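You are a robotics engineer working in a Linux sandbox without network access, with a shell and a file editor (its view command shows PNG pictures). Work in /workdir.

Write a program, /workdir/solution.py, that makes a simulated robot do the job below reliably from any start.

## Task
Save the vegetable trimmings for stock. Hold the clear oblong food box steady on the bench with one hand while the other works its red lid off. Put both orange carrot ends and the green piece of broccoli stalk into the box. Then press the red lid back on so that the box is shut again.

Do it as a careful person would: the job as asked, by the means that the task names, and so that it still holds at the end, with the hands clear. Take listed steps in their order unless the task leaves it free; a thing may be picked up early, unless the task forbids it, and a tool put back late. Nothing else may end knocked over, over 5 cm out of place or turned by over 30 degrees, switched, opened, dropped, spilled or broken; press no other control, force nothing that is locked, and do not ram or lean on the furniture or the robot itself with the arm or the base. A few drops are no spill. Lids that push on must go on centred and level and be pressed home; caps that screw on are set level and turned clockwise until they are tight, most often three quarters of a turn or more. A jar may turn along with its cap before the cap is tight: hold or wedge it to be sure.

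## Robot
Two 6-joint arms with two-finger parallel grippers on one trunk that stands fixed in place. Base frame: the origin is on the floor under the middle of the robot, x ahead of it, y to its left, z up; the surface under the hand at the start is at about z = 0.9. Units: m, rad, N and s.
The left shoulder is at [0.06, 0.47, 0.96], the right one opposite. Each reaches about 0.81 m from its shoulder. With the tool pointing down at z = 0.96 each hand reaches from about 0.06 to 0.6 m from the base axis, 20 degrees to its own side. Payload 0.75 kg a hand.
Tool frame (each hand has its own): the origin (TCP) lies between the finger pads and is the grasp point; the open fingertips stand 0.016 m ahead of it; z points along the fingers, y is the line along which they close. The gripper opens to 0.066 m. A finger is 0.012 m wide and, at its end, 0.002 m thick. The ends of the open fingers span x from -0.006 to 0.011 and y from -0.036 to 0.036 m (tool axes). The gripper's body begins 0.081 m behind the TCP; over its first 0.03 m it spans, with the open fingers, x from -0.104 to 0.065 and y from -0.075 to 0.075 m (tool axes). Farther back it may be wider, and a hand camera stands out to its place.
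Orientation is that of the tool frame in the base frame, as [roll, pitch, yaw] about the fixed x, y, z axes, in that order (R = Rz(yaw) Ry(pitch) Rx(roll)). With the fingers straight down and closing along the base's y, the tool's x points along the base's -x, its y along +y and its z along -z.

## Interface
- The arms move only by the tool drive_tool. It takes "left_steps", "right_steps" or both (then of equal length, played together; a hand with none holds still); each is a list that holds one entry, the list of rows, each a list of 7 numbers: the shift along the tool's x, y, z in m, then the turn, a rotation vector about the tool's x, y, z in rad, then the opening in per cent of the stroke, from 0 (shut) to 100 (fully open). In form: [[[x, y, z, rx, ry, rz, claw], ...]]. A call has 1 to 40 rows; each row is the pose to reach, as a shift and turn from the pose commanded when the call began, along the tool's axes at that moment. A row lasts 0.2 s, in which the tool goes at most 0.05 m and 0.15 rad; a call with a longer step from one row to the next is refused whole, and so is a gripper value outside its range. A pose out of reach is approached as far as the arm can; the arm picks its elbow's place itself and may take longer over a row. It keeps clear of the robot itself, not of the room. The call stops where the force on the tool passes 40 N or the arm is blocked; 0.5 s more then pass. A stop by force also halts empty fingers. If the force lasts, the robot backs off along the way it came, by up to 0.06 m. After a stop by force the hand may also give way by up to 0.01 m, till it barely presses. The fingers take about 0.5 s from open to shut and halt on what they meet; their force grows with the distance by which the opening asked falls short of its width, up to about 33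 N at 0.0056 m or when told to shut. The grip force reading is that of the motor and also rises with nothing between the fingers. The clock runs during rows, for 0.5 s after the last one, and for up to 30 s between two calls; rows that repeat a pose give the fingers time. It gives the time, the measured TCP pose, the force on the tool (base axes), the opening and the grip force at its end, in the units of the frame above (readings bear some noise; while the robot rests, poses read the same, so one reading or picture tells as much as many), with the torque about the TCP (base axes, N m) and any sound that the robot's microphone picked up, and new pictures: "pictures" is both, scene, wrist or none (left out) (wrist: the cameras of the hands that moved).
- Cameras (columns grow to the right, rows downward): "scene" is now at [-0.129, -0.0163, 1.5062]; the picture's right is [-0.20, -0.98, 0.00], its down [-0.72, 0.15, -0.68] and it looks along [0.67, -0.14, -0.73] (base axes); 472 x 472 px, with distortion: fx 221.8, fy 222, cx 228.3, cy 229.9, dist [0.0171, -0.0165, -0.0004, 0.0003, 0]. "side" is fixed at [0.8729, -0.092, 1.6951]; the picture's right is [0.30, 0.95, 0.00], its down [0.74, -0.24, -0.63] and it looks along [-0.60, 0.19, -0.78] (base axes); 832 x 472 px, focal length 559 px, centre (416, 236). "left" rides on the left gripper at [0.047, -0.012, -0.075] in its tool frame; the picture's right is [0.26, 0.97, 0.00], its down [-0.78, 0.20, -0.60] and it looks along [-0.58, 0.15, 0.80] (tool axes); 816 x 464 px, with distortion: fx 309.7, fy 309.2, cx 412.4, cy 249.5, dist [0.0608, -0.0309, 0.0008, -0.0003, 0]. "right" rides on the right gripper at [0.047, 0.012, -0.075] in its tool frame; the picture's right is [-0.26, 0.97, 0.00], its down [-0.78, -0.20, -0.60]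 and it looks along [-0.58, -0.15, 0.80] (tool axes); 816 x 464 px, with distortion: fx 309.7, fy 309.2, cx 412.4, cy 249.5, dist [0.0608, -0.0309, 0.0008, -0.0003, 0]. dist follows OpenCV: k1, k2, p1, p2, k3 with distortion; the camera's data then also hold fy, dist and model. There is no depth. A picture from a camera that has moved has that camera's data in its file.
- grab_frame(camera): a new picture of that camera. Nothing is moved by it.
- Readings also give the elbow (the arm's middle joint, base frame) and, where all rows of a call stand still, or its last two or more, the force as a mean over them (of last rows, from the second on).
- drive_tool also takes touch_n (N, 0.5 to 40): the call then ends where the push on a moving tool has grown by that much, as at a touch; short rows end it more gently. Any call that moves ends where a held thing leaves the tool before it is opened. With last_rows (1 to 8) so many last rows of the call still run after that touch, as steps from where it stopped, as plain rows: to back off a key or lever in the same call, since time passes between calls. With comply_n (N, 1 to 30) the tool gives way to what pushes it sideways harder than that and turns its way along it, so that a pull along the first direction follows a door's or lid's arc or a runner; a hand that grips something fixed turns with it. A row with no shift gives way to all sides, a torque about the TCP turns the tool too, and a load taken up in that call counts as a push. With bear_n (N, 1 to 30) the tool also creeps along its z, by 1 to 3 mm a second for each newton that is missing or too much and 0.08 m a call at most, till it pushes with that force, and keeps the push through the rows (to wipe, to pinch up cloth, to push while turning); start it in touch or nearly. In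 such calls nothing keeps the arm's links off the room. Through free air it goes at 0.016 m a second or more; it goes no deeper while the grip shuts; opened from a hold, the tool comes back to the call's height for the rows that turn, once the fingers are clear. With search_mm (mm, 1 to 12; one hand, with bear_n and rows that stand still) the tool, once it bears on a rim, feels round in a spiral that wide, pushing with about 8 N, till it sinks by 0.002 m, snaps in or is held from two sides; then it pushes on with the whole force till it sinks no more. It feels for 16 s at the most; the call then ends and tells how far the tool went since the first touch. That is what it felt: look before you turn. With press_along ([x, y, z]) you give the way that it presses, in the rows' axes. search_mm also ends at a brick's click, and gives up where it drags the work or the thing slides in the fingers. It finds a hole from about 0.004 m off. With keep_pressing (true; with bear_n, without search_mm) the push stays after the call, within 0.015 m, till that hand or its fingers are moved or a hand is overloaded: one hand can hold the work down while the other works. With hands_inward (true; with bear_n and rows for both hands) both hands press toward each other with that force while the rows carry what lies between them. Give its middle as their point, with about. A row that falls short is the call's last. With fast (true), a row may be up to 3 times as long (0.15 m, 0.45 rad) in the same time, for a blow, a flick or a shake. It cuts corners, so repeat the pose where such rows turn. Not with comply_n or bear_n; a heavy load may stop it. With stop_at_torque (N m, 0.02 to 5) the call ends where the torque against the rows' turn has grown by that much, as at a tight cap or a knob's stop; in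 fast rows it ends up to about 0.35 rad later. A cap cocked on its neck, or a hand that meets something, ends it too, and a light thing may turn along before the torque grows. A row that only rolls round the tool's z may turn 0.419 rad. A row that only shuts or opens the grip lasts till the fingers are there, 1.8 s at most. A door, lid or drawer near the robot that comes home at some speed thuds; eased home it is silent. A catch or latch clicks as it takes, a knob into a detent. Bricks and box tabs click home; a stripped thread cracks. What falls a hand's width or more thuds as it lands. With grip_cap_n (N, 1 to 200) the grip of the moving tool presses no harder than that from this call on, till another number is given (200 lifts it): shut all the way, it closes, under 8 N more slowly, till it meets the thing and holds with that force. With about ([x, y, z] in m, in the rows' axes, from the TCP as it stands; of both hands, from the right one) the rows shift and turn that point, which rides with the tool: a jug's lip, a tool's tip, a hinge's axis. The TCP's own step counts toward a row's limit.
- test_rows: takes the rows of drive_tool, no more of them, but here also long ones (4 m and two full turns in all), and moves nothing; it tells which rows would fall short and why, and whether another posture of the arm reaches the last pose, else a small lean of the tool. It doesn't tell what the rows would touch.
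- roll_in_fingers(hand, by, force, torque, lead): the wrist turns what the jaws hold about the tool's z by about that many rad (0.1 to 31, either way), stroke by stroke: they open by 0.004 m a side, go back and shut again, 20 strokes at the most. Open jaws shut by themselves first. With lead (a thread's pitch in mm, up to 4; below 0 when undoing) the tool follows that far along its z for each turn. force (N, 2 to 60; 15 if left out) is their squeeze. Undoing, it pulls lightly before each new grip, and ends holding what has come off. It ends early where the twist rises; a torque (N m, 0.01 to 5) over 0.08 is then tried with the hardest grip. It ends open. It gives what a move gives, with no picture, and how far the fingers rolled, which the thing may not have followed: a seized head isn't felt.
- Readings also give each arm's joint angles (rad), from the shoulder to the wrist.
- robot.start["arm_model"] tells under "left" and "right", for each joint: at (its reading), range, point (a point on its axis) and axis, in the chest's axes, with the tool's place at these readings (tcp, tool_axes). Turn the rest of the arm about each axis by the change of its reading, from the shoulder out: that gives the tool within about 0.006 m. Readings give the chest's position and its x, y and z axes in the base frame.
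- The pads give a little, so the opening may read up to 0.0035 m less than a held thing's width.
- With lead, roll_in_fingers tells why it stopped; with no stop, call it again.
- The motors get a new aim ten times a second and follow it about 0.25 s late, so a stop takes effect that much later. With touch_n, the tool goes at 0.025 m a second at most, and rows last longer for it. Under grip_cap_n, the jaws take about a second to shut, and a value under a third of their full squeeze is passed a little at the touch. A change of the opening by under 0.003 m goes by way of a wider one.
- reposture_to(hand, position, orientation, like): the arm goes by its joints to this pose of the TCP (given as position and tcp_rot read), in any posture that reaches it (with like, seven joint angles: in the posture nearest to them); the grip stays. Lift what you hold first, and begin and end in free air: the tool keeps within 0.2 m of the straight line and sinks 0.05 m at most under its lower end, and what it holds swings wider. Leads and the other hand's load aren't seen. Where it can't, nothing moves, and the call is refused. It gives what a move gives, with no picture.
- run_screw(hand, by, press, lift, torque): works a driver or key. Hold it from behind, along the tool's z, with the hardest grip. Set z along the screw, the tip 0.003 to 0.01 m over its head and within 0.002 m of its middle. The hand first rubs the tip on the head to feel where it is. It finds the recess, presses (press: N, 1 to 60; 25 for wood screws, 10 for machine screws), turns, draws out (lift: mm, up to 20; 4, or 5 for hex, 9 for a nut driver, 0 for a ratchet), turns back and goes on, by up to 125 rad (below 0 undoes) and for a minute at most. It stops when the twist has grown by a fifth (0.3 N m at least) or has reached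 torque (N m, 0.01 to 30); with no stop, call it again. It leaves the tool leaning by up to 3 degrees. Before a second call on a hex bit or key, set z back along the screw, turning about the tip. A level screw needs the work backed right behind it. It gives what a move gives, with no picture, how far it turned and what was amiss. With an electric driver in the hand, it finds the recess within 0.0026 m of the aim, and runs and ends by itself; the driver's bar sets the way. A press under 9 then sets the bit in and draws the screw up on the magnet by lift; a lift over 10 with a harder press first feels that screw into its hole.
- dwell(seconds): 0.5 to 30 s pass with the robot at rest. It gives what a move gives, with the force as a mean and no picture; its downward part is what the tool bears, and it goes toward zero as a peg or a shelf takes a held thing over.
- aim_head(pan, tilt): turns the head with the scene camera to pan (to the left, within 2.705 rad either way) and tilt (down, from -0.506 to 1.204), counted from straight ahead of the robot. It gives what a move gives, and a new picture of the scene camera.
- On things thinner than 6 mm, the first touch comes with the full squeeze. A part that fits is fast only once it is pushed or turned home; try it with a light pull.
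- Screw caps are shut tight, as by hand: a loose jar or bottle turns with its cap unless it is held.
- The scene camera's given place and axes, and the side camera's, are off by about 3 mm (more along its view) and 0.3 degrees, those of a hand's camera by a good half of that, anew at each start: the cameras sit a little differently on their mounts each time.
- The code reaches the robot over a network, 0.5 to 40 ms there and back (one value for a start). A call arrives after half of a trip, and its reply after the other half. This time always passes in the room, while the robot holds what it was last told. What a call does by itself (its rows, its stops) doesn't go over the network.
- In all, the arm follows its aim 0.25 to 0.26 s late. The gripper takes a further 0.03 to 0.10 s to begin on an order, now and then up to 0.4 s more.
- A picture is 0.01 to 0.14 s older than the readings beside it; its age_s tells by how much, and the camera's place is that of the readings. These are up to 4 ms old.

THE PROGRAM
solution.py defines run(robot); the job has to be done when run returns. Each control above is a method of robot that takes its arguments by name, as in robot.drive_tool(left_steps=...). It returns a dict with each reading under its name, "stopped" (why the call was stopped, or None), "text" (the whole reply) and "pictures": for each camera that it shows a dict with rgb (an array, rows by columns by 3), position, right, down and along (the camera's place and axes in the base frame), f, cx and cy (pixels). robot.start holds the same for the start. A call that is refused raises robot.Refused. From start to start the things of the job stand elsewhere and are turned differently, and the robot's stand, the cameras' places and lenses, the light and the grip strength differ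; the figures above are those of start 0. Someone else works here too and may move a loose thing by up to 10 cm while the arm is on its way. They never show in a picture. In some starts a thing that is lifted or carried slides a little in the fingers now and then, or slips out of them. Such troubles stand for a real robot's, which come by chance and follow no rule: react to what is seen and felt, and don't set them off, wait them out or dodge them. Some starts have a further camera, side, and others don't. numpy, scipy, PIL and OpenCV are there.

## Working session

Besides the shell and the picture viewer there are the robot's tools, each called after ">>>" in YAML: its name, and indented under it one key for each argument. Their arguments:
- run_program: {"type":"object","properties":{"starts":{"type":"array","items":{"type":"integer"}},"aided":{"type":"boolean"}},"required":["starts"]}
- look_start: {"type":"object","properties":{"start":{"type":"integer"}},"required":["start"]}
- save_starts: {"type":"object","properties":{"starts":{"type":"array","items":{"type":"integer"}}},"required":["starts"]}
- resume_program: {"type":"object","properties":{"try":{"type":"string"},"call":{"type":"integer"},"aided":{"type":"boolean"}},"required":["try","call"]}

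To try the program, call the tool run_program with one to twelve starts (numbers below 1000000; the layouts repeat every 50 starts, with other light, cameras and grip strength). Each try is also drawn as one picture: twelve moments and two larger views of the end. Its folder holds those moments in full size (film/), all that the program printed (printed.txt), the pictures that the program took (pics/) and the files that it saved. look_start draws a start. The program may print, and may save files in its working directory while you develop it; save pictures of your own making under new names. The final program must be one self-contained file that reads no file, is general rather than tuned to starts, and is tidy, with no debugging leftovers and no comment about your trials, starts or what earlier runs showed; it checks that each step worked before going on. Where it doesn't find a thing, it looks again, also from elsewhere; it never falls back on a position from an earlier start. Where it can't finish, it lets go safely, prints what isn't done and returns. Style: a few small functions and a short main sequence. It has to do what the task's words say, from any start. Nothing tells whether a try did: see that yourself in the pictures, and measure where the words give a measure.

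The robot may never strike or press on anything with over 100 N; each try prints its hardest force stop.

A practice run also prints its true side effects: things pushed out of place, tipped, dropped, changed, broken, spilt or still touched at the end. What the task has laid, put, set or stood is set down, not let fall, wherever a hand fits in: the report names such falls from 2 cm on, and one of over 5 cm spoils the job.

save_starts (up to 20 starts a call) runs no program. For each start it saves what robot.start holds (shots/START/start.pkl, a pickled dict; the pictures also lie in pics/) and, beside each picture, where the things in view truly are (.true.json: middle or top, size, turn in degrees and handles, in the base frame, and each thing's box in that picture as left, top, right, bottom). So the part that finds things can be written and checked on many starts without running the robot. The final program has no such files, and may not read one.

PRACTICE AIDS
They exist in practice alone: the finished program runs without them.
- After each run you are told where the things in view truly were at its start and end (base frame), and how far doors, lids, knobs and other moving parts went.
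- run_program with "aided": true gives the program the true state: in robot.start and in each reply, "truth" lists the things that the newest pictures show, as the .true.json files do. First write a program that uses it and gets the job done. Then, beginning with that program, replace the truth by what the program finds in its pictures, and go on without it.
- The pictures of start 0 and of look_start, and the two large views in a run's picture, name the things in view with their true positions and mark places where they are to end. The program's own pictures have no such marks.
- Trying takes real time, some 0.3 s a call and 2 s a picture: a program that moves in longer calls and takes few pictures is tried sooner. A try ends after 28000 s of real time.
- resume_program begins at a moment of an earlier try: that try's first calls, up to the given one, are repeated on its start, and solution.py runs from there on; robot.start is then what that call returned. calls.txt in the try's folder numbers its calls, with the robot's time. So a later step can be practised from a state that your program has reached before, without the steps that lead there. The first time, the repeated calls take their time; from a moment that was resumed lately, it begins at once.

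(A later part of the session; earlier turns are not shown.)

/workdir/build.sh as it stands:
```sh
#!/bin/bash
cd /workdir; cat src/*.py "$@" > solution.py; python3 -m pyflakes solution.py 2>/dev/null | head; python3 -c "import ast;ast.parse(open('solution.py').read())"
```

```bash
cd /workdir && ./build.sh && sed -n '60,400p' src/a_geometry.py && cat src/c_pictures.py
```

```text
class Pose:
    """A position p and an orientation R; @ applies it to another pose or to points."""

    def __init__(self, p=(0, 0, 0), R=np.eye(3)):
        self.p, self.R = np.array(p, float), R

    def __matmul__(self, other):
        if isinstance(other, Pose):
            return Pose(self @ other.p, self.R @ other.R)
        return np.asarray(other, float) @ self.R.T + self.p

    def inverse(self):
        return Pose(-self.p @ self.R, self.R.T)

    def moved(self, shift=(0, 0, 0), by=(0, 0, 0), about=None):
        """Shifted, and turned by a rotation vector about a point, in the base's axes."""
        about, R = self.p if about is None else about, turn(by)
        return Pose(about + shift + R @ (self.p - about), R @ self.R)

    def backed(self, distance):
        return self @ Pose(-distance * UP)

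    def at_height(self, z):
        return Pose([*self.p[:2], z], self.R)

    def way_to(self, other):
        return np.r_[other.p - self.p, Rotation.from_matrix(other.R @ self.R.T).as_rotvec()]

    def stages_to(self, other, count):
        """So many evenly spaced poses, of which the last is the other one."""
        way = self.way_to(other)
        return [self.moved(*np.split(way * (index + 1) / count, 2)) for index in range(count)]

    def distance(self, other):
        """Measured along the bench."""
        return np.linalg.norm(other.p[:2] - self.p[:2])

    @property
    def yaw_deg(self):
        return np.degrees(np.arctan2(self.R[1, 0], self.R[0, 0]))


def on_bench(x, y, yaw_deg=0):
    return Pose([x, y, BENCH], turn_deg(z=yaw_deg))


def oblong(a, b, radius, z=0.0, count=120):
    """Evenly spaced points round a rounded rectangle of half sides a and b, and their normals."""
    angle = np.radians(np.r_[np.add.outer([0, 90, 180, 270], np.linspace(0, 90, 31)).ravel(), 360])
    sx, sy = np.repeat([(1, 1), (-1, 1), (-1, -1), (1, -1), (1, 1)], [31, 31, 31, 31, 1], axis=0).T
    x, y = sx * (a - radius) + radius * np.cos(angle), sy * (b - radius) + radius * np.sin(angle)
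    run = np.r_[0, np.cumsum(np.hypot(np.diff(x), np.diff(y)))]
    x, y, angle = (np.interp((np.arange(count) + 0.5) / count * run[-1], run, v) for v in (x, y, angle))
    return np.column_stack([x, y, 0 * x + z]), np.column_stack([np.cos(angle), np.sin(angle), 0 * x])


def solid(*rings):
    return np.vstack([oblong(*ring, count=36)[0] for ring in rings])


# ---------------------------------------------------------------------------------- pictures

class View:
    """A picture, with its colour cast taken out, and the camera that took it."""

    def __init__(self, picture):
        rgb = picture["rgb"].astype(np.float32)
        low, high = rgb.min(-1), rgb.max(-1)
        grey = np.median(rgb[(low > 0.7 * high) & (low > 40) & (high < 235)], axis=0)
        self.rgb = rgb * (grey.mean() / grey).astype(np.float32)
        axes = np.column_stack([picture["right"], picture["down"], picture["along"]])
        self.pose = Pose(picture["position"], Rotation.from_matrix(axes).as_matrix())
        self.focal = np.array([picture["f"], picture.get("fy", picture["f"])])
        self.centre = np.array([picture["cx"], picture["cy"]])
        self.distortion = np.array(picture.get("dist", np.zeros(5)), float)
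        self.hidden = np.zeros(rgb.shape[:2], np.uint8)
        hue, self.saturation, self.value = cv2.split(cv2.cvtColor(self.rgb, cv2.COLOR_RGB2HSV))
        self.hue = (hue + 60) % 360 - 60

    def project(self, points):
        local = self.pose.inverse() @ points
        x, y = np.moveaxis(local[..., :2] / np.maximum(local[..., 2:], 1e-3), -1, 0)
        k1, k2, p1, p2, k3 = self.distortion
        r2 = np.minimum(x * x + y * y, 3.0)
        k = 1 + r2 * (k1 + r2 * (k2 + r2 * k3))
        bent = [x * k + 2 * p1 * x * y + p2 * (r2 + 2 * x * x), y * k + 2 * p2 * x * y + p1 * (r2 + 2 * y * y)]
        return np.stack(bent, -1) * self.focal + self.centre

    def on_plane(self, pixel, z):
        """The point at height z that a pixel shows; None if it looks too flat for that."""
        lens = np.vstack([np.column_stack([np.diag(self.focal), self.centre]), UP])
        ray = self.pose.R @ [*cv2.undistortPoints(np.array([[pixel]], float), lens, self.distortion).ravel(), 1]
        return self.pose.p + ray * (z - self.pose.p[2]) / ray[2] if ray[2] < -0.2 else None

    def hide(self, points):
        hull = cv2.convexHull(np.clip(self.project(points), -9999, 9999).round().astype(np.int32))
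        cv2.fillConvexPoly(self.hidden, hull, 1)
        cv2.polylines(self.hidden, [hull], True, 1, 9)

    def without(self, mask, margin):
        """The same view with a mask, and so many pixels round it, hidden."""
        view = copy(self)
        view.hidden = self.hidden | cv2.dilate(mask.astype(np.uint8), np.ones((2 * margin + 1,) * 2, np.uint8))
        return view

    def shows(self, pixels, unless=None):
        blocked = self.hidden if unless is None else self.hidden | unless
        u, v = np.moveaxis(np.clip(np.round(pixels), -1, 9999).astype(int), -1, 0)
        height, width = blocked.shape
        return (u > 3) & (u < width - 4) & (v > 3) & (v < height - 4) & (blocked[v % height, u % width] == 0)

    def sample(self, pixels):
        return cv2.remap(self.rgb, pixels.astype(np.float32), None, cv2.INTER_LINEAR, borderMode=cv2.BORDER_REPLICATE)

    def patches(self, colour):
        """The outlines of the patches of a colour."""
        (low, high), saturation, chroma = colour
        mask = (self.hue > low) & (self.hue < high) & (self.saturation > saturation) & (self.value > 25)
        mask = cv2.morphologyEx(mask.astype(np.uint8), cv2.MORPH_OPEN, np.ones((2, 2), np.uint8))
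        labels = cv2.connectedComponents(mask)[1]
        vivid = np.isin(labels, labels[(mask > 0) & (self.saturation * self.value > chroma)])
        outlines = cv2.findContours(vivid.astype(np.uint8), cv2.RETR_EXTERNAL, cv2.CHAIN_APPROX_NONE)[0]
        return [outline[:, 0] - 0.5 for outline in outlines if len(outline) > 8]


def plan_grid(middle, span, cell):
    """Points of a level square about middle; columns run along the base's x, rows along its y."""
    x, y = np.meshgrid(*[np.arange(-span, span + cell / 2, cell)] * 2)
    return middle + np.stack([x, y, 0 * x], -1)


def redness(rgb):
    """High for red, low for grey and also for brown or orange."""
    r, g, b = np.moveaxis(rgb, -1, 0)
    return (r - g - np.abs(g - b)) / (r + g + b + 25)


def leaves_red(inner, outer):
    a, b = redness(inner), redness(outer)
    return (a - b) * (a > 0.1) * (b < 0.6 * a) / 0.06


def leaves_dark(inner, outer):
    a, b = np.sqrt(inner.max(-1)), np.sqrt(outer.max(-1))
    return (b - a) * (a < 9.5) / 1.5


def changes_shade(inner, outer):
    return np.minimum(np.abs((inner - outer).mean(-1)) / 3, 6)


def find_steps(view, pixels, normals, reach, contrast):
    """How far along each normal the clearest step in colour lies, and whether there is one."""
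    along, half = np.arange(-reach - 3, reach + 3.01, 0.5), 5
    middles, rows = along[half:-half], np.arange(len(pixels))
    lines = view.sample(pixels[:, None] + normals[:, None] * along[:, None])
    steps = contrast(lines[:, :-2 * half], lines[:, 2 * half:])
    best = np.argmax(steps * np.exp(-0.3 * (middles / reach) ** 2), axis=1)
    window = lines[rows[:, None], best[:, None] + np.arange(2 * half + 1)]
    window = window - window[:, -2:].mean(1, keepdims=True)
    inner = window[:, :2].mean(1, keepdims=True)
    share = np.clip((window * inner).sum(-1) / ((inner ** 2).sum(-1) + 1e-6), 0, 1)
    return middles[best] + (share.sum(1) - half - 0.5) / 2, steps[rows, best] > 1


Fit = namedtuple("Fit", "hits share pose")


def fit_edges(view, model, contrast, guess, spread, reaches, about=None, nudge=(0, 0, 0)):
    """Moves guess, which may be off by spread (m, rad), till the model's edges lie on the picture's."""
    x, prior = np.r_[nudge, 0, 0, 0.0], np.array(spread) ** -2.0

    def placed(x):
        return guess.moved(x[:3], x[3:], about)

    for reach in reaches:
        pose = placed(x)
        points, tangents, outward = model(pose.inverse() @ view.pose.p)
        pixels = view.project(pose @ points)
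        along, out = (view.project(pose @ (points + 1e-4 * way)) - pixels for way in (tangents, outward))
        normals = along[:, ::-1] * [1, -1] / (np.linalg.norm(along, axis=1, keepdims=True) + 1e-12)
        normals *= np.sign((normals * out).sum(1, keepdims=True))
        offsets, found = find_steps(view, pixels, normals, reach, contrast)
        targets = pixels + normals * offsets[:, None]
        found &= view.shows(targets)
        if found.sum() < 10:
            return Fit(0, 0, guess)

        def misses(x):
            return ((view.project(placed(x) @ points) - targets) * normals).sum(1)[found]

        for scale in np.maximum(reach / np.array([4, 6, 8, 10]), 0.6):
            miss = misses(x)
            slopes = np.column_stack([(misses(x + step) - miss) / 1e-5 for step in np.eye(6) * 1e-5])
            weighted = slopes.T * 0.25 / (1 + (miss / scale) ** 2)
            x = x - np.linalg.solve(weighted @ slopes + np.diag(prior), weighted @ miss + prior * x)
    hits = (np.abs(miss) < 1.2).sum()
    return Fit(hits, hits / max(view.shows(pixels).sum(), hits, 1), placed(x))


def fit_outline(view, kind, outline, guess, spread, slack):
    """Fits a shape to the free sides of a patch of colour; None unless they match."""
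    ways = oblong(1, 1, 1, count=24)[1][:, :2]
    extent = outline @ ways.T
    covers = (view.value < 55) | (view.saturation > 0.4)
    free = view.shows(outline[extent.argmax(0)] + 3 * ways, unless=covers)
    if free.sum() < 10:
        return None

    def misses(x):
        pixels = view.project(guess.moved(x[:3] * spread[:3], x[3:] * spread[3:]) @ kind.points)
        return np.r_[((pixels @ ways.T).max(0) - extent.max(0) - 0.4)[free], x]

    result = least_squares(misses, np.zeros(6), loss="soft_l1", max_nfev=30)
    miss, size = np.sqrt(np.mean(result.fun[:-6] ** 2)), np.ptp(extent, axis=0).mean()
    pose = guess.moved(result.x[:3] * spread[:3], result.x[3:] * spread[3:])
    return Fit(-result.cost, free.mean(), pose) if miss < 0.6 + slack * size else None


def hull_area(pixels):
    return cv2.contourArea(cv2.convexHull(pixels.astype(np.float32)))


def halves(outline):
    centred = outline - outline.mean(0)
    side = centred @ np.linalg.svd(centred, full_matrices=False)[2][0] > 0
    return outline[side], outline[~side]


def find_things(view, kind, z, height_spread=0.001, tilt_spread=0.001, slack=0.035):
    """All things of a kind in a picture; z is the height at which their frames are expected."""
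    spread = np.array([0.2, 0.2, height_spread, tilt_spread, tilt_spread, 3])
    yaws, leans = (-90,) if kind is CARROT else (-90, -30, -150), (0, -35, 35) if tilt_spread > 0.2 else (0,)
    outlines, things = view.patches(kind.colour), []
    while outlines:
        outline = outlines.pop()
        middle = view.on_plane(outline.mean(0), z)
        if middle is None:
            continue
        guesses = [Pose(middle, turn_deg(x=lean, z=yaw)) for lean, yaw in product(leans, yaws)]
        size = hull_area(outline) / hull_area(view.project(guesses[0] @ kind.points))
        if kind is CARROT and 1.6 < size < 2.8:     # two that touch
            outlines += halves(outline)
        elif 0.2 < size < 2:
            fits = [fit for fit in (fit_outline(view, kind, outline, guess, spread, slack) for guess in guesses) if fit]
            if fits:
                pose = max(fits, key=lambda fit: fit.hits).pose
                swing = -pose.yaw_deg if kind is CARROT else 180 * (pose.yaw_deg > 0)
                things.append(Thing(kind, pose @ Pose(R=turn_deg(z=swing))))
    return things


def nearest(things, pose, within):
    thing = min(things, key=lambda thing: thing.pose.distance(pose), default=None)
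    return thing if thing and thing.pose.distance(pose) < within else None


def fit_lid(view, guess, about, tilt_spread):
    """The lid's exact pose, if it is in the picture; about is the point where guess is best."""
    spread, reaches = [0.005] * 3 + [tilt_spread] * 2 + [0.05], (16, 10, 6, 4, 3, 3)
    starts = [(guess, nudge * 0.005) for nudge in np.vstack([np.zeros(3), np.eye(3), -np.eye(3)])]
    starts += [(thing.pose, np.zeros(3)) for thing in find_things(view, LID, guess.p[2], 0.02, tilt_spread)]
    fit = max((fit_edges(view, lid_edges, leaves_red, start, spread, reaches, about, nudge)
               for start, nudge in starts), key=lambda fit: fit.hits)
    return fit.pose if fit.hits > 30 and fit.share > 0.55 else None


def search_rim(view, near):
    """The place within a hand's length of near where edges run most like the box's rim."""
    cell, grid = 0.0015, plan_grid(near.p + RIM * UP, 0.21, 0.0015)
    pixels = view.project(grid)
    shade = cv2.GaussianBlur(view.sample(pixels).mean(-1), (0, 0), 0.8)
    slope = cv2.Sobel(shade, cv2.CV_32F, 1, 0) + 1j * cv2.Sobel(shade, cv2.CV_32F, 0, 1)
    usable = cv2.erode(view.shows(pixels).astype(np.uint8), np.ones((3, 3), np.uint8))
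    grain = usable * slope ** 2 / (np.abs(slope) ** 2 + 15 ** 2)     # an edge's direction, without its sign
    points, normals = (np.vstack(part) for part in zip(*[oblong(*ring) for ring in BOX_RINGS[:2]]))
    best = (-np.inf, near)
    for yaw in range(-180, 0, 3):
        R, stencil = turn_deg(z=yaw), np.zeros((121, 121), complex)
        u, v = (60 + points @ R.T / cell)[:, :2].round().astype(int).T
        stencil[v, u] = (normals @ R.T @ [1, 1j, 0]) ** 2
        score = sum(cv2.filter2D(part(grain).astype(np.float32), -1, part(stencil), borderType=cv2.BORDER_CONSTANT)
                    for part in (np.real, np.imag))
        _, top, _, (u, v) = cv2.minMaxLoc(cv2.GaussianBlur(score, (0, 0), 0.8))
        if top > best[0]:
            best = top, on_bench(*grid[v, u, :2], yaw)
    return best[1]


def fit_box(view, near):
    """The open box's pose, from the faint edges of its flange and floor; None if they are not seen."""
    view = view.without(view.saturation > 0.27, 3)
    guess = search_rim(view, near)
    sight = (view.pose.p - guess.p) / np.linalg.norm(view.pose.p - guess.p)
    fit = max((fit_edges(view, box_edges, changes_shade, guess, [0.004] * 3 + [0.01, 0.01, 0.03], (4, 3, 2, 2),
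                         guess.p + RIM * UP, sight * nudge) for nudge in (0, 0.004, -0.004)), key=lambda fit: fit.hits)
    return fit.pose if fit.hits > 60 and fit.share > 0.45 else None


def bench_room(view, box):
    """A function that tells how far points stay from anything that is not bare bench, beside or behind the box."""
    cell, grid = 0.005, plan_grid(box.p, 0.5, 0.005)
    pixels = view.project(grid)
    plan = cv2.medianBlur(view.sample(pixels), 5)
    rough = cv2.morphologyEx(plan, cv2.MORPH_GRADIENT, np.ones((3, 3))).max(-1)
    plain = (rough < 0.16 * plan.max(-1)) & view.shows(pixels) & (grid[..., 0] > box.p[0] - 0.075)
    areas = cv2.connectedComponents(plain.astype(np.uint8), connectivity=4)[1]
    close = plain & (np.linalg.norm(grid - box.p, axis=-1) < 0.18)
    bare = areas == np.bincount(areas[close]).argmax()
    room = cv2.distanceTransform(bare.astype(np.uint8), cv2.DIST_L2, 5) * cell

    def room_at(points):
        u, v = np.clip(np.round((points - grid[0, 0])[..., :2] / cell), 0, 200).astype(int).T
        return room[v, u].T

    return room_at
```

```bash
cd /workdir && cat src/f_trimmings.py; awk 'length>120' solution.py | wc -l; wc -l solution.py; grep -n -i -E 'truth|start[0-9 ]|open\(|pickle|debug|trial|run [0-9]' solution.py
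```

```text
# ------------------------------------------------------------------------------ the trimmings

PLAY = 0.018     # the jaws open this much wider than what they take


def free_spots(stock, footprint, wish, swings_deg=(0,)):
    """The poses at which a footprint lies on bare bench, the nearest to wish first."""
    shifts = sorted(plan_grid(np.zeros(3), 0.3, 0.015).reshape(-1, 3), key=np.linalg.norm)
    for shift, swing in product(shifts, np.radians(swings_deg)):
        spot = wish.moved(shift, swing * UP)
        points = spot @ footprint
        if stock.room_at(points).min() > 0.025 and gap(stock.outside, points) > 0.035:
            yield spot


def width_in(thing, grasp):
    return np.ptp((grasp.inverse() @ thing.kind.points)[:, 1])


def room_for(grasp, thing, obstacles):
    points = hand_points(width_in(thing, grasp) + PLAY)
    return gap(obstacles, np.vstack([(thing.pose @ grasp).backed(distance) @ points for distance in (0, 0.03)]))


def grasps_of(hand, thing, obstacles, most_tilt_deg):
    """The grasps, in the thing's frame, that the hand reaches and has room for; the most upright first."""
    ways = [range(0, 360, 15)] if thing.kind is CARROT else [(0, 180), (90, 270), (20, 160, 200, 340)]
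    for headings, tilt in product(ways, range(0, most_tilt_deg + 1, 6)):
        rated = []
        for heading, roll in product(headings, (0, 180) if tilt <= 36 else (0,)):     # rolled, a camera hangs low
            grasp = Pose(0.0095 * UP, aim(heading, 90 - tilt, roll)).backed(-0.0055)
            place = thing.pose @ grasp
            room = hand.ease(place, place.backed(0.03)) > 0.05 and room_for(grasp, thing, obstacles)
            if room > 0.004:
                rated.append((100 * min(room, 0.02) - 0.4 * abs(hand.posture(place)[-1]), grasp))
        yield from best_first(rated)


def see_trimming(hand, thing):
    view = hand.look()
    view = view.without((redness(view.rgb) > 0.15) & (view.hue < 5), 10)      # the lid may cover a part of it
    seen = nearest(find_things(view, thing.kind, BENCH, 0.002, slack=0.12), thing.pose, 0.022)
    check(seen, f"the {thing.kind.name} is not where it was")
    swing = 0 if thing.kind is CARROT else (seen.pose.yaw_deg - thing.pose.yaw_deg + 90) % 180 - 90
    height = np.clip(seen.pose.p[2], BENCH - 0.004, BENCH + 0.004)
    return Thing(thing.kind, Pose(seen.pose.p, turn_deg(z=thing.pose.yaw_deg + swing)).at_height(height))


def pick(hand, thing, grasp):
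    hand.rise()
    hand.opening = width_in(thing, grasp) + PLAY
    hand.travel((thing.pose @ grasp).backed(0.08))
    thing = see_trimming(hand, thing)
    hand.feel_down((thing.pose @ grasp).backed(0.03))
    thing = see_trimming(hand, thing)
    hand.go(thing.pose @ grasp, step=0.008)
    hand.jaws(0, force=12, rows=7)
    check(0.012 < hand.width < width_in(thing, grasp) + 0.005, f"the fingers have missed the {thing.kind.name}")
    hand.refuge = hand.pose.moved(0.001 * UP)
    hand.rise()
    check(hand.width > 0.012, f"the {thing.kind.name} has slipped out")


def carry_to(hand, place):
    hand.travel(place.moved((RIM + 0.01) * UP))
    hand.feel_down(place.moved(0.02 * UP))
    hand.go(place, step=0.005, touching=True)


def plan_drop(rig, load, inside):
    """Where in the box the right hand can let go of its load (points in its frame), clear of the rest."""
    points, rated = np.vstack([load, hand_points(rig.right.width + 0.01)]), []
    for x, lean, pitch in product(np.linspace(-0.036, 0.036, 7), range(-24, 25, 12), (0, 12)):
        place = rig.box @ Pose([x, 0, 0], turn_deg(y=lean) @ aim(90, 90 - pitch))
        place = place.moved((BENCH + 0.007 - (place @ points)[:, 2].min()) * UP)
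        room = gap(inside, place @ load) if inside else abs(x)
        while gap(inside, place @ points) < -0.002:
            place = place.moved(0.002 * UP)
        if wall_room(rig.box, place @ points) > 0.005:
            rated.append((room - place.p[2] - 0.0002 * (abs(lean) + pitch), place))
    return first((place for place in best_first(rated) if rig.right.ease(place, place.moved(RIM * UP)) > 0),
                 "the right hand cannot reach into the box")


def obstacles_round(rig, stock, thing):
    return [Thing(BOX, rig.box), Thing(LID, rig.lid)] + [other for other in stock.outside if other is not thing]


def plan_moves(rig, stock, things, keep_clear):
    """Ways to lay one of the things where the right hand can take it, and away from the points keep_clear."""
    for (hand, tilt), thing in product(((rig.right, 30), (rig.left, 48), (rig.right, 48)), things):
        obstacles = obstacles_round(rig, stock, thing)
        grasps = list(grasps_of(hand, thing, obstacles, tilt))
        for spot in free_spots(stock, thing.kind.points, thing.pose, (0, 30, -30, 60, -60, 90, -90)) if grasps else ():
            laid = Thing(thing.kind, spot)
            if gap([laid], keep_clear) > 0.025 and any(grasps_of(rig.right, laid, obstacles, 30)):
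                for grasp in grasps:
                    if hand.ease(spot @ grasp) > 0.05 and room_for(grasp, laid, obstacles) > 0.012:
                        yield hand, thing, grasp, spot


def draw_box_from(rig, things):
    """Makes room round trimmings that lie too close to the box, without taking it far from its place."""
    points = np.vstack([thing.pose @ thing.kind.points for thing in things])
    places = [rig.home @ Pose(turn_deg(z=heading) @ [0.028, 0, 0]) for heading in range(0, 360, 30)]
    place = max(places, key=lambda place: gap([Thing(BOX, place)], points))
    check(place.distance(rig.box) > 0.012, "a trimming lies where no hand can get at it")
    slide_box(rig, place)


def move_aside(rig, stock, things, keep_clear=np.zeros((1, 3))):
    plan = next(plan_moves(rig, stock, things, keep_clear), None)
    if not plan:
        return draw_box_from(rig, things)
    hand, thing, grasp, spot = plan
    if hand is rig.left:
        rig.right.rest()
    pick(hand, thing, grasp)
    carry_to(hand, (spot @ grasp).moved(0.002 * UP))
    hand.release()


def put_in_box(rig, stock, thing, grasp):
    pick(rig.right, thing, grasp)
    see_box(rig)
    check(rig.right.width > 0.012, f"the {thing.kind.name} has slipped out")
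    place = plan_drop(rig, grasp.inverse() @ thing.kind.points, stock.inside)
    carry_to(rig.right, place)
    rig.right.jaws(rig.right.width + 0.007)
    rig.right.refuge = None
    rig.stowed += 1
    rig.right.go(place.moved(RIM * UP), step=0.01, touching=True)


def fill_box(rig):
    for _ in range(9):
        stock = take_stock(rig)
        if not stock.outside:
            return
        things = sorted(stock.outside, key=lambda thing: thing.kind is STALK)
        plan = next(((thing, grasp) for thing in things
                     for grasp in grasps_of(rig.right, thing, obstacles_round(rig, stock, thing), 36)), None)
        if plan:
            put_in_box(rig, stock, *plan)
        else:
            move_aside(rig, stock, things)
    raise Trouble("the trimmings do not stay in the box")


0
1251 solution.py
```

```bash
cd /workdir && ./build.sh && cp solution.py solution_072.py; ls runs | grep -E 'start(47|48|49|5[0-9][0-9])$'; md5sum solution.py
```

```text
af670e9218958115c7bd98fe8609df9d  solution.py
```

>>> run_program:
  starts: [503,507,512,514,515,520,525,529,533,47,48,49]

```text
start 503: the program ran to its end; ended at 432 s after 287 calls; force stops 0; side effects: none; picture: runs/072_start503/film.png
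truly, at the start (base frame, m): food box middle [0.31, -0.129, 0.93], turned -90.0 degrees; carrot end middle [0.347, 0.041, 0.908], turned -99.0 degrees; broccoli stalk middle [0.371, 0.127, 0.909], turned 137.0 degrees; carrot end middle [0.456, 0.108, 0.908], turned 74.0 degrees; lid middle [0.31, -0.129, 0.959], turned -90.0 degrees; sponge middle [0.535, 0.311, 0.916]; dirty plate middle [0.625, 0.091, 0.912], turned -90.0 degrees
truly, at the end (base frame, m): food box middle [0.319, -0.136, 0.93], turned -88.0 degrees; carrot end middle [0.317, -0.096, 0.912], turned 37.0 degrees; broccoli stalk middle [0.309, -0.137, 0.913], turned 92.0 degrees; carrot end middle [0.305, -0.181, 0.912], turned 1.0 degrees; coffee mug middle [0.53, -0.419, 0.947], turned 110.0 degrees; worn scouring pad middle [0.55, 0.45, 0.905]; lid middle [0.319, -0.136, 0.959], turned -88.0 degrees; sponge middle [0.535, 0.311, 0.916]; saucepan lid middle [0.682, -0.439, 1.015], turned 115.0 degrees; saucepan middle [0.647, -0.364, 0.949], turned 115.0 degrees
truly, parts that move: dial turns from 0 (shut) to 355 (open) degrees: 0 at the start, 0 to 0 on the way, 0 at the end; top drawer slides from 0 (shut) to 420 (open) mm: 0 at the start, 0 to 0 on the way, 0 at the end; left cupboard door turns from 0 (shut) to 95 (open) degrees: 0 at the start, 0 to 0 on the way, 0 at the end; middle drawer slides from 0 (shut) to 420 (open) mm: 0 at the start, 0 to 0 on the way, 0 at the end
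The trimmings are in the box and the box is shut.

start 507: the program ran to its end; ended at 567 s after 368 calls; force stops 19, the hardest at 50 N; side effects: none; picture: runs/072_start507/film.png
truly, at the start (base frame, m): food box middle [0.36, -0.174, 0.93], turned -90.0 degrees; carrot end middle [0.39, -0.024, 0.908], turned -112.0 degrees; broccoli stalk middle [0.476, 0.1, 0.909], turned -82.0 degrees; carrot end middle [0.486, 0.025, 0.908], turned 159.0 degrees; lid middle [0.36, -0.174, 0.959], turned -90.0 degrees; sponge middle [0.585, 0.266, 0.916]
truly, at the end (base frame, m): food box middle [0.376, -0.164, 0.93], turned -93.0 degrees; carrot end middle [0.362, -0.13, 0.912], turned -143.0 degrees; broccoli stalk middle [0.365, -0.164, 0.913], turned 176.0 degrees; carrot end middle [0.357, -0.202, 0.912], turned 108.0 degrees; lid middle [0.429, -0.548, 0.918], turned -64.0 degrees; coffee mug middle [0.58, -0.464, 0.947], turned 110.0 degrees; sauce plate middle [0.665, -0.709, 0.914], turned -90.0 degrees; greasy sheet tray middle [0.675, -0.789, 0.909], turned -90.0 degrees; saucepan middle [0.697, -0.41, 0.949], turned 115.0 degrees; saucepan lid middle [0.732, -0.485, 1.015], turned 115.0 degrees; worn scouring pad middle [0.6, 0.45, 0.905]; sponge middle [0.585, 0.266, 0.916]; soup bowl middle [0.685, -0.874, 0.938], turned -90.0 degrees; right cupboard door middle [0.309, -0.701, 0.513], turned to 0.0 degrees (shut 0.0, open 95.0)
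truly, parts that move: dial turns from 0 (shut) to 355 (open) degrees: 0 at the start, 0 to 0 on the way, 0 at the end; top drawer slides from 0 (shut) to 420 (open) mm: 0 at the start, 0 to 0 on the way, 0 at the end; middle drawer slides from 0 (shut) to 420 (open) mm: 0 at the start, 0 to 0 on the way, 0 at the end; left cupboard door turns from 0 (shut) to 95 (open) degrees: 0 at the start, 0 to 0 on the way, 0 at the end; right cupboard door turns from 0 (shut) to 95 (open) degrees: 0 at the start, 0 to 0 on the way, 0 at the end
ove was stopped in row 7 (right hand): the force on the tool passed its limit at 43 N (the readings are from after the stop); the commanded pose is now the measured one
shut_box: the lid is not to be seen
let_go: a move was stopped in row 3 (right hand): the force on the tool passed its limit at 48 N (the readings are from after the stop); the commanded pose is now the measured one
let_go: a move was stopped in row 7 (right hand): the force on the tool passed its limit at 44 N (the readings are from after the stop); the commanded pose is now the measured one
let_go: a move was stopped in row 7 (right hand): the force on the tool passed its limit at 48 N (the readings are from after the stop); the commanded pose is now the measured one
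shut_box: the lid is not to be seen
let_go: a move was stopped in row 3 (right hand): the force on the tool passed its limit at 40 N (the readings are from after the stop); the commanded pose is now the measured one
let_go: a move was stopped in row 7 (right hand): the force on the tool passed its limit at 50 N (the readings are from after the stop); the commanded pose is now the measured one
let_go: a move was stopped in row 7 (right hand): the force on the tool passed its limit at 47 N (the readings are from after the stop); the commanded pose is now the measured one
shut_box: the lid is not to be seen
let_go: a move was stopped in row 3 (right hand): the force on the tool passed its limit at 41 N (the readings are from after the stop); the commanded pose is now the measured one
let_go: a move was stopped in row 8 (right hand): the force on the tool passed its limit at 46 N (the readings are from after the stop); the commanded pose is now the measured one
let_go: a move was stopped in row 7 (right hand): the force on the tool passed its limit at 45 N (the readings are from after the stop); the commanded pose is now the measured one
shut_box: the lid is not to be seen
let_go: a move was stopped in row 3 (right hand): the force on the tool passed its limit at 48 N (the readings are from after the stop); the commanded pose is now the measured one
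let_go: a move was stopped in row 7 (right hand): the force on the tool passed its limit at 45 N (the readings are from after the stop); the commanded pose is now the measured one
let_go: a move was stopped in row 7 (right hand): the force on the tool passed its limit at 40 N (the readings are from after the stop); the commanded pose is now the measured one
Not done: press the lid on

start 512: the program ran to its end; ended at 429 s after 279 calls; force stops 0; side effects: none; picture: runs/072_start512/film.png
truly, at the start (base frame, m): food box middle [0.46, -0.143, 0.93], turned -90.0 degrees; carrot end middle [0.575, -0.183, 0.908], turned 50.0 degrees; broccoli stalk middle [0.414, 0.006, 0.909], turned 170.0 degrees; carrot end middle [0.497, 0.097, 0.908], turned -72.0 degrees; lid middle [0.46, -0.143, 0.959], turned -90.0 degrees
truly, at the end (base frame, m): food box middle [0.469, -0.153, 0.93], turned -91.0 degrees; carrot end middle [0.465, -0.116, 0.912], turned -64.0 degrees; broccoli stalk middle [0.467, -0.192, 0.913], turned 0.0 degrees; carrot end middle [0.458, -0.152, 0.912], turned -118.0 degrees; lid middle [0.469, -0.153, 0.959], turned -91.0 degrees
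truly, parts that move: dial turns from 0 (shut) to 355 (open) degrees: 0 at the start, 0 to 0 on the way, 0 at the end; top drawer slides from 0 (shut) to 420 (open) mm: 0 at the start, 0 to 0 on the way, 0 at the end; left cupboard door turns from 0 (shut) to 95 (open) degrees: 0 at the start, 0 to 0 on the way, 0 at the end; middle drawer slides from 0 (shut) to 420 (open) mm: 0 at the start, 0 to 0 on the way, 0 at the end
fill_box: the carrot end is not where it was
The trimmings are in the box and the box is shut.

start 514: the program ran to its end; ended at 456 s after 314 calls; force stops 0; side effects: none; picture: runs/072_start514/film.png
truly, at the start (base frame, m): food box middle [0.31, -0.084, 0.93], turned -90.0 degrees; carrot end middle [0.463, -0.039, 0.908], turned -162.0 degrees; broccoli stalk middle [0.292, 0.15, 0.909], turned 117.0 degrees; carrot end middle [0.352, 0.171, 0.908], turned -67.0 degrees; lid middle [0.31, -0.084, 0.959], turned -90.0 degrees; sponge middle [0.535, 0.356, 0.916]; coffee mug middle [0.53, -0.374, 0.947], turned 110.0 degrees; dirty plate middle [0.625, 0.136, 0.912], turned -90.0 degrees
truly, at the end (base frame, m): food box middle [0.325, -0.089, 0.93], turned -85.0 degrees; carrot end middle [0.309, -0.041, 0.912], turned 166.0 degrees; broccoli stalk middle [0.318, -0.086, 0.913], turned 92.0 degrees; carrot end middle [0.313, -0.127, 0.912], turned -108.0 degrees; coffee mug middle [0.53, -0.374, 0.947], turned 110.0 degrees; sponge middle [0.535, 0.356, 0.916]; worn scouring pad middle [0.55, 0.55, 0.905]; lid middle [0.325, -0.089, 0.959], turned -85.0 degrees; saucepan lid middle [0.682, -0.394, 1.015], turned 115.0 degrees; sauce plate middle [0.615, -0.619, 0.914], turned -90.0 degrees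; top drawer middle [0.393, 0.362, 0.741], slid to 0.0 (shut 0.0, open 0.42)
truly, parts that move: top drawer slides from 0 (shut) to 420 (open) mm: 0 at the start, 0 to 0 on the way, 0 at the end; dial turns from 0 (shut) to 355 (open) degrees: 0 at the start, 0 to 0 on the way, 0 at the end; left cupboard door turns from 0 (shut) to 95 (open) degrees: 0 at the start, 0 to 0 on the way, 0 at the end; middle drawer slides from 0 (shut) to 420 (open) mm: 0 at the start, 0 to 0 on the way, 0 at the end
shut_box: a move was stopped in row 8 (right hand): the held thing left the tool; the commanded pose is now the measured one
The trimmings are in the box and the box is shut.

start 515: the program ran to its end; ended at 392 s after 279 calls; force stops 0; side effects: none; picture: runs/072_start515/film.png
truly, at the start (base frame, m): food box middle [0.41, -0.176, 0.93], turned -90.0 degrees; carrot end middle [0.499, -0.104, 0.908], turned -153.0 degrees; broccoli stalk middle [0.419, 0.11, 0.909], turned 136.0 degrees; carrot end middle [0.497, 0.066, 0.908], turned -43.0 degrees; lid middle [0.41, -0.176, 0.959], turned -90.0 degrees; worn scouring pad middle [0.65, 0.45, 0.905]
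truly, at the end (base frame, m): food box middle [0.42, -0.182, 0.93], turned -92.0 degrees; carrot end middle [0.41, -0.142, 0.912], turned 136.0 degrees; broccoli stalk middle [0.412, -0.186, 0.913], turned 89.0 degrees; carrot end middle [0.403, -0.228, 0.912], turned -98.0 degrees; lid middle [0.42, -0.182, 0.959], turned -92.0 degrees; coffee mug middle [0.63, -0.466, 0.947], turned 110.0 degrees
truly, parts that move: dial turns from 0 (shut) to 355 (open) degrees: 0 at the start, 0 to 0 on the way, 0 at the end; top drawer slides from 0 (shut) to 420 (open) mm: 0 at the start, 0 to 0 on the way, 0 at the end; left cupboard door turns from 0 (shut) to 95 (open) degrees: 0 at the start, 0 to 0 on the way, 0 at the end; middle drawer slides from 0 (shut) to 420 (open) mm: 0 at the start, 0 to 0 on the way, 0 at the end
fill_box: the carrot end is not where it was
The trimmings are in the box and the box is shut.

start 520: the program ran to its end; ended at 378 s after 261 calls; force stops 0; side effects: none; picture: runs/072_start520/film.png
truly, at the start (base frame, m): food box middle [0.31, -0.117, 0.93], turned -90.0 degrees; carrot end middle [0.447, -0.168, 0.908], turned 124.0 degrees; broccoli stalk middle [0.383, 0.161, 0.909], turned -160.0 degrees; carrot end middle [0.391, 0.017, 0.908], turned 112.0 degrees; lid middle [0.31, -0.117, 0.959], turned -90.0 degrees; worn scouring pad middle [0.55, 0.5, 0.905]; sponge middle [0.535, 0.323, 0.916]; coffee mug middle [0.53, -0.407, 0.947], turned 110.0 degrees
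truly, at the end (base frame, m): food box middle [0.314, -0.131, 0.93], turned -90.0 degrees; carrot end middle [0.312, -0.093, 0.912], turned 94.0 degrees; broccoli stalk middle [0.303, -0.131, 0.913], turned 89.0 degrees; carrot end middle [0.306, -0.172, 0.912], turned 65.0 degrees; coffee mug middle [0.53, -0.407, 0.947], turned 110.0 degrees; worn scouring pad middle [0.55, 0.5, 0.905]; sponge middle [0.535, 0.323, 0.916]; lid middle [0.314, -0.131, 0.959], turned -90.0 degrees; saucepan lid middle [0.682, -0.428, 1.015], turned 115.0 degrees
truly, parts that move: dial turns from 0 (shut) to 355 (open) degrees: 0 at the start, 0 to 0 on the way, 0 at the end; top drawer slides from 0 (shut) to 420 (open) mm: 0 at the start, 0 to 0 on the way, 0 at the end; left cupboard door turns from 0 (shut) to 95 (open) degrees: 0 at the start, 0 to 0 on the way, 0 at the end
The trimmings are in the box and the box is shut.

start 525: the program ran to its end; ended at 320 s after 231 calls; force stops 0; side effects: none; picture: runs/072_start525/film.png
truly, at the start (base frame, m): food box middle [0.31, -0.138, 0.93], turned -90.0 degrees; carrot end middle [0.446, -0.196, 0.908], turned -52.0 degrees; broccoli stalk middle [0.305, 0.099, 0.909], turned -56.0 degrees; carrot end middle [0.397, 0.003, 0.908], turned -139.0 degrees; lid middle [0.31, -0.138, 0.959], turned -90.0 degrees; worn scouring pad middle [0.55, 0.5, 0.905]; sponge middle [0.535, 0.302, 0.916]; coffee mug middle [0.53, -0.427, 0.947], turned 110.0 degrees
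truly, at the end (base frame, m): food box middle [0.319, -0.148, 0.93], turned -89.0 degrees; carrot end middle [0.317, -0.107, 0.912], turned -96.0 degrees; broccoli stalk middle [0.309, -0.151, 0.913], turned -88.0 degrees; carrot end middle [0.309, -0.198, 0.912], turned 143.0 degrees; coffee mug middle [0.53, -0.427, 0.947], turned 110.0 degrees; worn scouring pad middle [0.55, 0.5, 0.905]; lid middle [0.319, -0.148, 0.959], turned -89.0 degrees; sponge middle [0.535, 0.302, 0.916]; saucepan lid middle [0.682, -0.448, 1.015], turned 115.0 degrees
truly, parts that move: dial turns from 0 (shut) to 355 (open) degrees: 0 at the start, 0 to 0 on the way, 0 at the end; top drawer slides from 0 (shut) to 420 (open) mm: 0 at the start, 0 to 0 on the way, 0 at the end; left cupboard door turns from 0 (shut) to 95 (open) degrees: 0 at the start, 0 to 0 on the way, 0 at the end; middle drawer slides from 0 (shut) to 420 (open) mm: 0 at the start, 0 to 0 on the way, 0 at the end
The trimmings are in the box and the box is shut.

start 529: the program ran to its end; ended at 414 s after 287 calls; force stops 0; side effects: none; picture: runs/072_start529/film.png
truly, at the start (base frame, m): food box middle [0.36, -0.139, 0.93], turned -90.0 degrees; carrot end middle [0.444, -0.13, 0.908], turned -150.0 degrees; broccoli stalk middle [0.385, 0.155, 0.909], turned -114.0 degrees; carrot end middle [0.448, 0.094, 0.908], turned -178.0 degrees; lid middle [0.36, -0.139, 0.959], turned -90.0 degrees; worn scouring pad middle [0.6, 0.5, 0.905]; sponge middle [0.585, 0.301, 0.916]; coffee mug middle [0.58, -0.429, 0.947], turned 110.0 degrees
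truly, at the end (base frame, m): food box middle [0.369, -0.144, 0.93], turned -90.0 degrees; carrot end middle [0.361, -0.102, 0.912], turned 176.0 degrees; broccoli stalk middle [0.373, -0.148, 0.913], turned 90.0 degrees; carrot end middle [0.354, -0.191, 0.912], turned 134.0 degrees; coffee mug middle [0.58, -0.429, 0.947], turned 110.0 degrees; lid middle [0.369, -0.144, 0.959], turned -89.0 degrees; worn scouring pad middle [0.6, 0.5, 0.905]; sponge middle [0.585, 0.301, 0.916]
truly, parts that move: dial turns from 0 (shut) to 355 (open) degrees: 0 at the start, 0 to 0 on the way, 0 at the end; top drawer slides from 0 (shut) to 420 (open) mm: 0 at the start, 0 to 0 on the way, 0 at the end; left cupboard door turns from 0 (shut) to 95 (open) degrees: 0 at the start, 0 to 0 on the way, 0 at the end; middle drawer slides from 0 (shut) to 420 (open) mm: 0 at the start, 0 to 0 on the way, 0 at the end
fill_box: the carrot end is not where it was
The trimmings are in the box and the box is shut.

start 533: the program ran to its end; ended at 370 s after 252 calls; force stops 0; side effects: none; picture: runs/072_start533/film.png
truly, at the start (base frame, m): food box middle [0.36, -0.137, 0.93], turned -90.0 degrees; carrot end middle [0.357, 0.004, 0.908], turned -6.0 degrees; broccoli stalk middle [0.472, 0.142, 0.909], turned -101.0 degrees; carrot end middle [0.501, -0.097, 0.908], turned 77.0 degrees; lid middle [0.36, -0.137, 0.959], turned -90.0 degrees; sponge middle [0.585, 0.303, 0.916]; coffee mug middle [0.58, -0.426, 0.947], turned 110.0 degrees
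truly, at the end (base frame, m): food box middle [0.367, -0.15, 0.93], turned -88.0 degrees; carrot end middle [0.36, -0.114, 0.912], turned -76.0 degrees; broccoli stalk middle [0.357, -0.149, 0.913], turned -178.0 degrees; carrot end middle [0.367, -0.185, 0.912], turned -25.0 degrees; coffee mug middle [0.58, -0.426, 0.947], turned 110.0 degrees; lid middle [0.367, -0.15, 0.959], turned -88.0 degrees; worn scouring pad middle [0.6, 0.45, 0.905]; sponge middle [0.585, 0.303, 0.916]
truly, parts that move: dial turns from 0 (shut) to 355 (open) degrees: 0 at the start, 0 to 0 on the way, 0 at the end; top drawer slides from 0 (shut) to 420 (open) mm: 0 at the start, 0 to 0 on the way, 0 at the end; left cupboard door turns from 0 (shut) to 95 (open) degrees: 0 at the start, 0 to 0 on the way, 0 at the end; middle drawer slides from 0 (shut) to 420 (open) mm: 0 at the start, 0 to 0 on the way, 0 at the end
fill_box: the carrot end is not where it was
The trimmings are in the box and the box is shut.

start 47: the program ran to its end; ended at 401 s after 267 calls; force stops 0; side effects: none; picture: runs/072_start47/film.png
truly, at the start (base frame, m): food box middle [0.36, -0.144, 0.93], turned -90.0 degrees; carrot end middle [0.452, -0.094, 0.908], turned 8.0 degrees; broccoli stalk middle [0.429, 0.062, 0.909], turned -100.0 degrees; carrot end middle [0.438, -0.001, 0.908], turned -53.0 degrees; lid middle [0.36, -0.144, 0.959], turned -90.0 degrees; sponge middle [0.585, 0.296, 0.916]; coffee mug middle [0.58, -0.434, 0.947], turned 110.0 degrees
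truly, at the end (base frame, m): food box middle [0.37, -0.153, 0.93], turned -88.0 degrees; carrot end middle [0.363, -0.114, 0.912], turned 174.0 degrees; broccoli stalk middle [0.359, -0.155, 0.913], turned -86.0 degrees; carrot end middle [0.354, -0.194, 0.912], turned -128.0 degrees; coffee mug middle [0.58, -0.434, 0.947], turned 110.0 degrees; lid middle [0.37, -0.153, 0.959], turned -88.0 degrees; worn scouring pad middle [0.6, 0.5, 0.905]; sponge middle [0.585, 0.296, 0.916]
truly, parts that move: dial turns from 0 (shut) to 355 (open) degrees: 0 at the start, 0 to 0 on the way, 0 at the end; top drawer slides from 0 (shut) to 420 (open) mm: 0 at the start, 0 to 0 on the way, 0 at the end; left cupboard door turns from 0 (shut) to 95 (open) degrees: 0 at the start, 0 to 0 on the way, 0 at the end
The trimmings are in the box and the box is shut.

start 48: the program ran to its end; ended at 291 s after 205 calls; force stops 0; side effects: none; picture: runs/072_start48/film.png
truly, at the start (base frame, m): food box middle [0.31, -0.259, 0.93], turned -90.0 degrees; carrot end middle [0.53, -0.271, 0.908], turned -91.0 degrees; broccoli stalk middle [0.448, -0.211, 0.909], turned 118.0 degrees; carrot end middle [0.391, -0.082, 0.908], turned 133.0 degrees; lid middle [0.31, -0.259, 0.959], turned -90.0 degrees; worn scouring pad middle [0.55, 0.4, 0.905]; coffee mug middle [0.53, -0.549, 0.947], turned 110.0 degrees; sponge middle [0.535, 0.181, 0.916]
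truly, at the end (base frame, m): food box middle [0.321, -0.271, 0.93], turned -90.0 degrees; carrot end middle [0.321, -0.305, 0.912], turned -118.0 degrees; broccoli stalk middle [0.311, -0.27, 0.913], turned 1.0 degrees; carrot end middle [0.31, -0.235, 0.912], turned 77.0 degrees; lid middle [0.321, -0.271, 0.959], turned -90.0 degrees; coffee mug middle [0.53, -0.549, 0.947], turned 110.0 degrees; worn scouring pad middle [0.55, 0.4, 0.905]; saucepan lid middle [0.682, -0.569, 1.015], turned 115.0 degrees
truly, parts that move: dial turns from 0 (shut) to 355 (open) degrees: 0 at the start, 0 to 0 on the way, 0 at the end; top drawer slides from 0 (shut) to 420 (open) mm: 0 at the start, 0 to 0 on the way, 0 at the end; left cupboard door turns from 0 (shut) to 95 (open) degrees: 0 at the start, 0 to 0 on the way, 0 at the end
The trimmings are in the box and the box is shut.

start 49: the program ran to its end; ended at 290 s after 210 calls; force stops 0; side effects: none; picture: runs/072_start49/film.png
truly, at the start (base frame, m): food box middle [0.31, -0.201, 0.93], turned -90.0 degrees; carrot end middle [0.466, -0.165, 0.908], turned -139.0 degrees; broccoli stalk middle [0.302, 0.008, 0.909], turned -72.0 degrees; carrot end middle [0.398, -0.169, 0.908], turned -89.0 degrees; lid middle [0.31, -0.201, 0.959], turned -90.0 degrees; coffee mug middle [0.53, -0.491, 0.947], turned 110.0 degrees; worn scouring pad middle [0.55, 0.45, 0.905]; sponge middle [0.535, 0.239, 0.916]; saucepan lid middle [0.682, -0.512, 1.015], turned 115.0 degrees; saucepan middle [0.647, -0.437, 0.949], turned 115.0 degrees
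truly, at the end (base frame, m): food box middle [0.321, -0.213, 0.93], turned -91.0 degrees; carrot end middle [0.318, -0.247, 0.912], turned -170.0 degrees; broccoli stalk middle [0.313, -0.213, 0.913], turned -180.0 degrees; carrot end middle [0.315, -0.176, 0.912], turned -89.0 degrees; lid middle [0.321, -0.213, 0.959], turned -91.0 degrees; coffee mug middle [0.53, -0.491, 0.947], turned 110.0 degrees; worn scouring pad middle [0.55, 0.45, 0.905]; sponge middle [0.535, 0.239, 0.916]; saucepan lid middle [0.682, -0.512, 1.015], turned 115.0 degrees; saucepan middle [0.647, -0.437, 0.949], turned 115.0 degrees
truly, parts that move: dial turns from 0 (shut) to 355 (open) degrees: 0 at the start, 0 to 0 on the way, 0 at the end; top drawer slides from 0 (shut) to 420 (open) mm: 0 at the start, 0 to 0 on the way, 0 at the end; left cupboard door turns from 0 (shut) to 95 (open) degrees: 0 at the start, 0 to 0 on the way, 0 at the end
The trimmings are in the box and the box is shut.
```

```bash
cd /workdir; cut -c1-150 runs/072_start507/printed.txt | head -20; ls runs/072_start507/pics | grep png | tail -45 | tr '\n' ' '; sed -n '255,330p' runs/072_start507/calls.txt | tr '\n' ';'
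```

```text
shut_box: the lid has slipped out
let_go: a move was stopped in row 2 (right hand): the held thing left the tool; the commanded pose is now the measured one
shut_box: a move was stopped in row 13 (right hand): the held thing left the tool; the commanded pose is now the measured one
shut_box: a move was stopped in row 3 (right hand): the force on the tool passed its limit at 47 N (the readings are from after the stop); the command
let_go: a move was stopped in row 7 (right hand): the force on the tool passed its limit at 45 N (the readings are from after the stop); the commanded
let_go: a move was stopped in row 7 (right hand): the force on the tool passed its limit at 41 N (the readings are from after the stop); the commanded
let_go: a move was stopped in row 7 (right hand): the force on the tool passed its limit at 40 N (the readings are from after the stop); the commanded
shut_box: the lid is not to be seen
let_go: a move was stopped in row 3 (right hand): the force on the tool passed its limit at 45 N (the readings are from after the stop); the commanded
let_go: a move was stopped in row 8 (right hand): the force on the tool passed its limit at 50 N (the readings are from after the stop); the commanded
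let_go: a move was stopped in row 7 (right hand): the force on the tool passed its limit at 43 N (the readings are from after the stop); the commanded
shut_box: the lid is not to be seen
let_go: a move was stopped in row 3 (right hand): the force on the tool passed its limit at 48 N (the readings are from after the stop); the commanded
let_go: a move was stopped in row 7 (right hand): the force on the tool passed its limit at 44 N (the readings are from after the stop); the commanded
let_go: a move was stopped in row 7 (right hand): the force on the tool passed its limit at 48 N (the readings are from after the stop); the commanded
shut_box: the lid is not to be seen
let_go: a move was stopped in row 3 (right hand): the force on the tool passed its limit at 40 N (the readings are from after the stop); the commanded
let_go: a move was stopped in row 7 (right hand): the force on the tool passed its limit at 50 N (the readings are from after the stop); the commanded
let_go: a move was stopped in row 7 (right hand): the force on the tool passed its limit at 47 N (the readings are from after the stop); the commanded
shut_box: the lid is not to be seen
312_scene.png 313_scene.png 314_scene.png 315_scene.png 316_scene.png 317_scene.png 318_scene.png 319_scene.png 320_scene.png 330_scene.png 331_scene.png 332_scene.png 333_scene.png 334_scene.png 335_scene.png 336_scene.png 337_scene.png 338_scene.png 348_scene.png 349_scene.png 350_scene.png 351_scene.png 352_scene.png 353_scene.png 354_scene.png 355_scene.png 356_scene.png 366_scene.png 367_scene.png 368_scene.png 369_scene.png 370_scene.png 371_scene.png 372_scene.png 373_scene.png 374_scene.png 384_scene.png 385_scene.png 386_scene.png 387_scene.png 388_scene.png 389_scene.png 390_scene.png 391_scene.png 392_scene.png 255 396.7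 s grab_frame;256 399.0 s drive_tool;257 399.1 s grab_frame;258 403.5 s drive_tool;259 403.5 s grab_frame;260 405.4 s drive_tool;261 405.4 s grab_frame;262 406.8 s drive_tool;263 406.9 s grab_frame;264 408.7 s drive_tool;265 415.7 s drive_tool;266 416.8 s drive_tool;267 417.8 s drive_tool;268 419.1 s drive_tool;269 420.9 s drive_tool;270 420.9 s grab_frame;271 424.2 s drive_tool;272 425.6 s drive_tool;273 427.2 s drive_tool;274 429.1 s drive_tool;275 430.6 s drive_tool;276 432.5 s drive_tool;277 434.1 s drive_tool;278 436.0 s drive_tool;279 437.5 s drive_tool;280 440.9 s drive_tool;281 440.9 s grab_frame;282 442.6 s aim_head;283 442.6 s grab_frame;284 444.3 s aim_head;285 444.4 s grab_frame;286 446.4 s aim_head;287 446.5 s grab_frame;288 448.2 s aim_head;289 448.2 s grab_frame;290 450.1 s drive_tool;291 453.9 s drive_tool;292 455.3 s drive_tool;293 456.9 s drive_tool;294 458.8 s drive_tool;295 460.4 s drive_tool;296 462.3 s drive_tool;297 463.9 s drive_tool;298 467.2 s drive_tool;299 467.2 s grab_frame;300 468.8 s aim_head;301 468.8 s grab_frame;302 470.5 s aim_head;303 470.5 s grab_frame;304 472.8 s aim_head;305 472.8 s grab_frame;306 474.5 s aim_head;307 474.6 s grab_frame;308 476.4 s drive_tool;309 480.2 s drive_tool;310 481.6 s drive_tool;311 483.2 s drive_tool;312 485.0 s drive_tool;313 486.5 s drive_tool;314 488.3 s drive_tool;315 489.9 s drive_tool;316 493.2 s drive_tool;317 493.3 s grab_frame;318 494.8 s aim_head;319 494.9 s grab_frame;320 496.6 s aim_head;321 496.6 s grab_frame;322 498.8 s aim_head;323 498.8 s grab_frame;324 500.5 s aim_head;325 500.6 s grab_frame;326 502.4 s drive_tool;327 505.8 s drive_tool;328 507.1 s drive_tool;329 508.7 s drive_tool;330 510.6 s drive_tool;
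```

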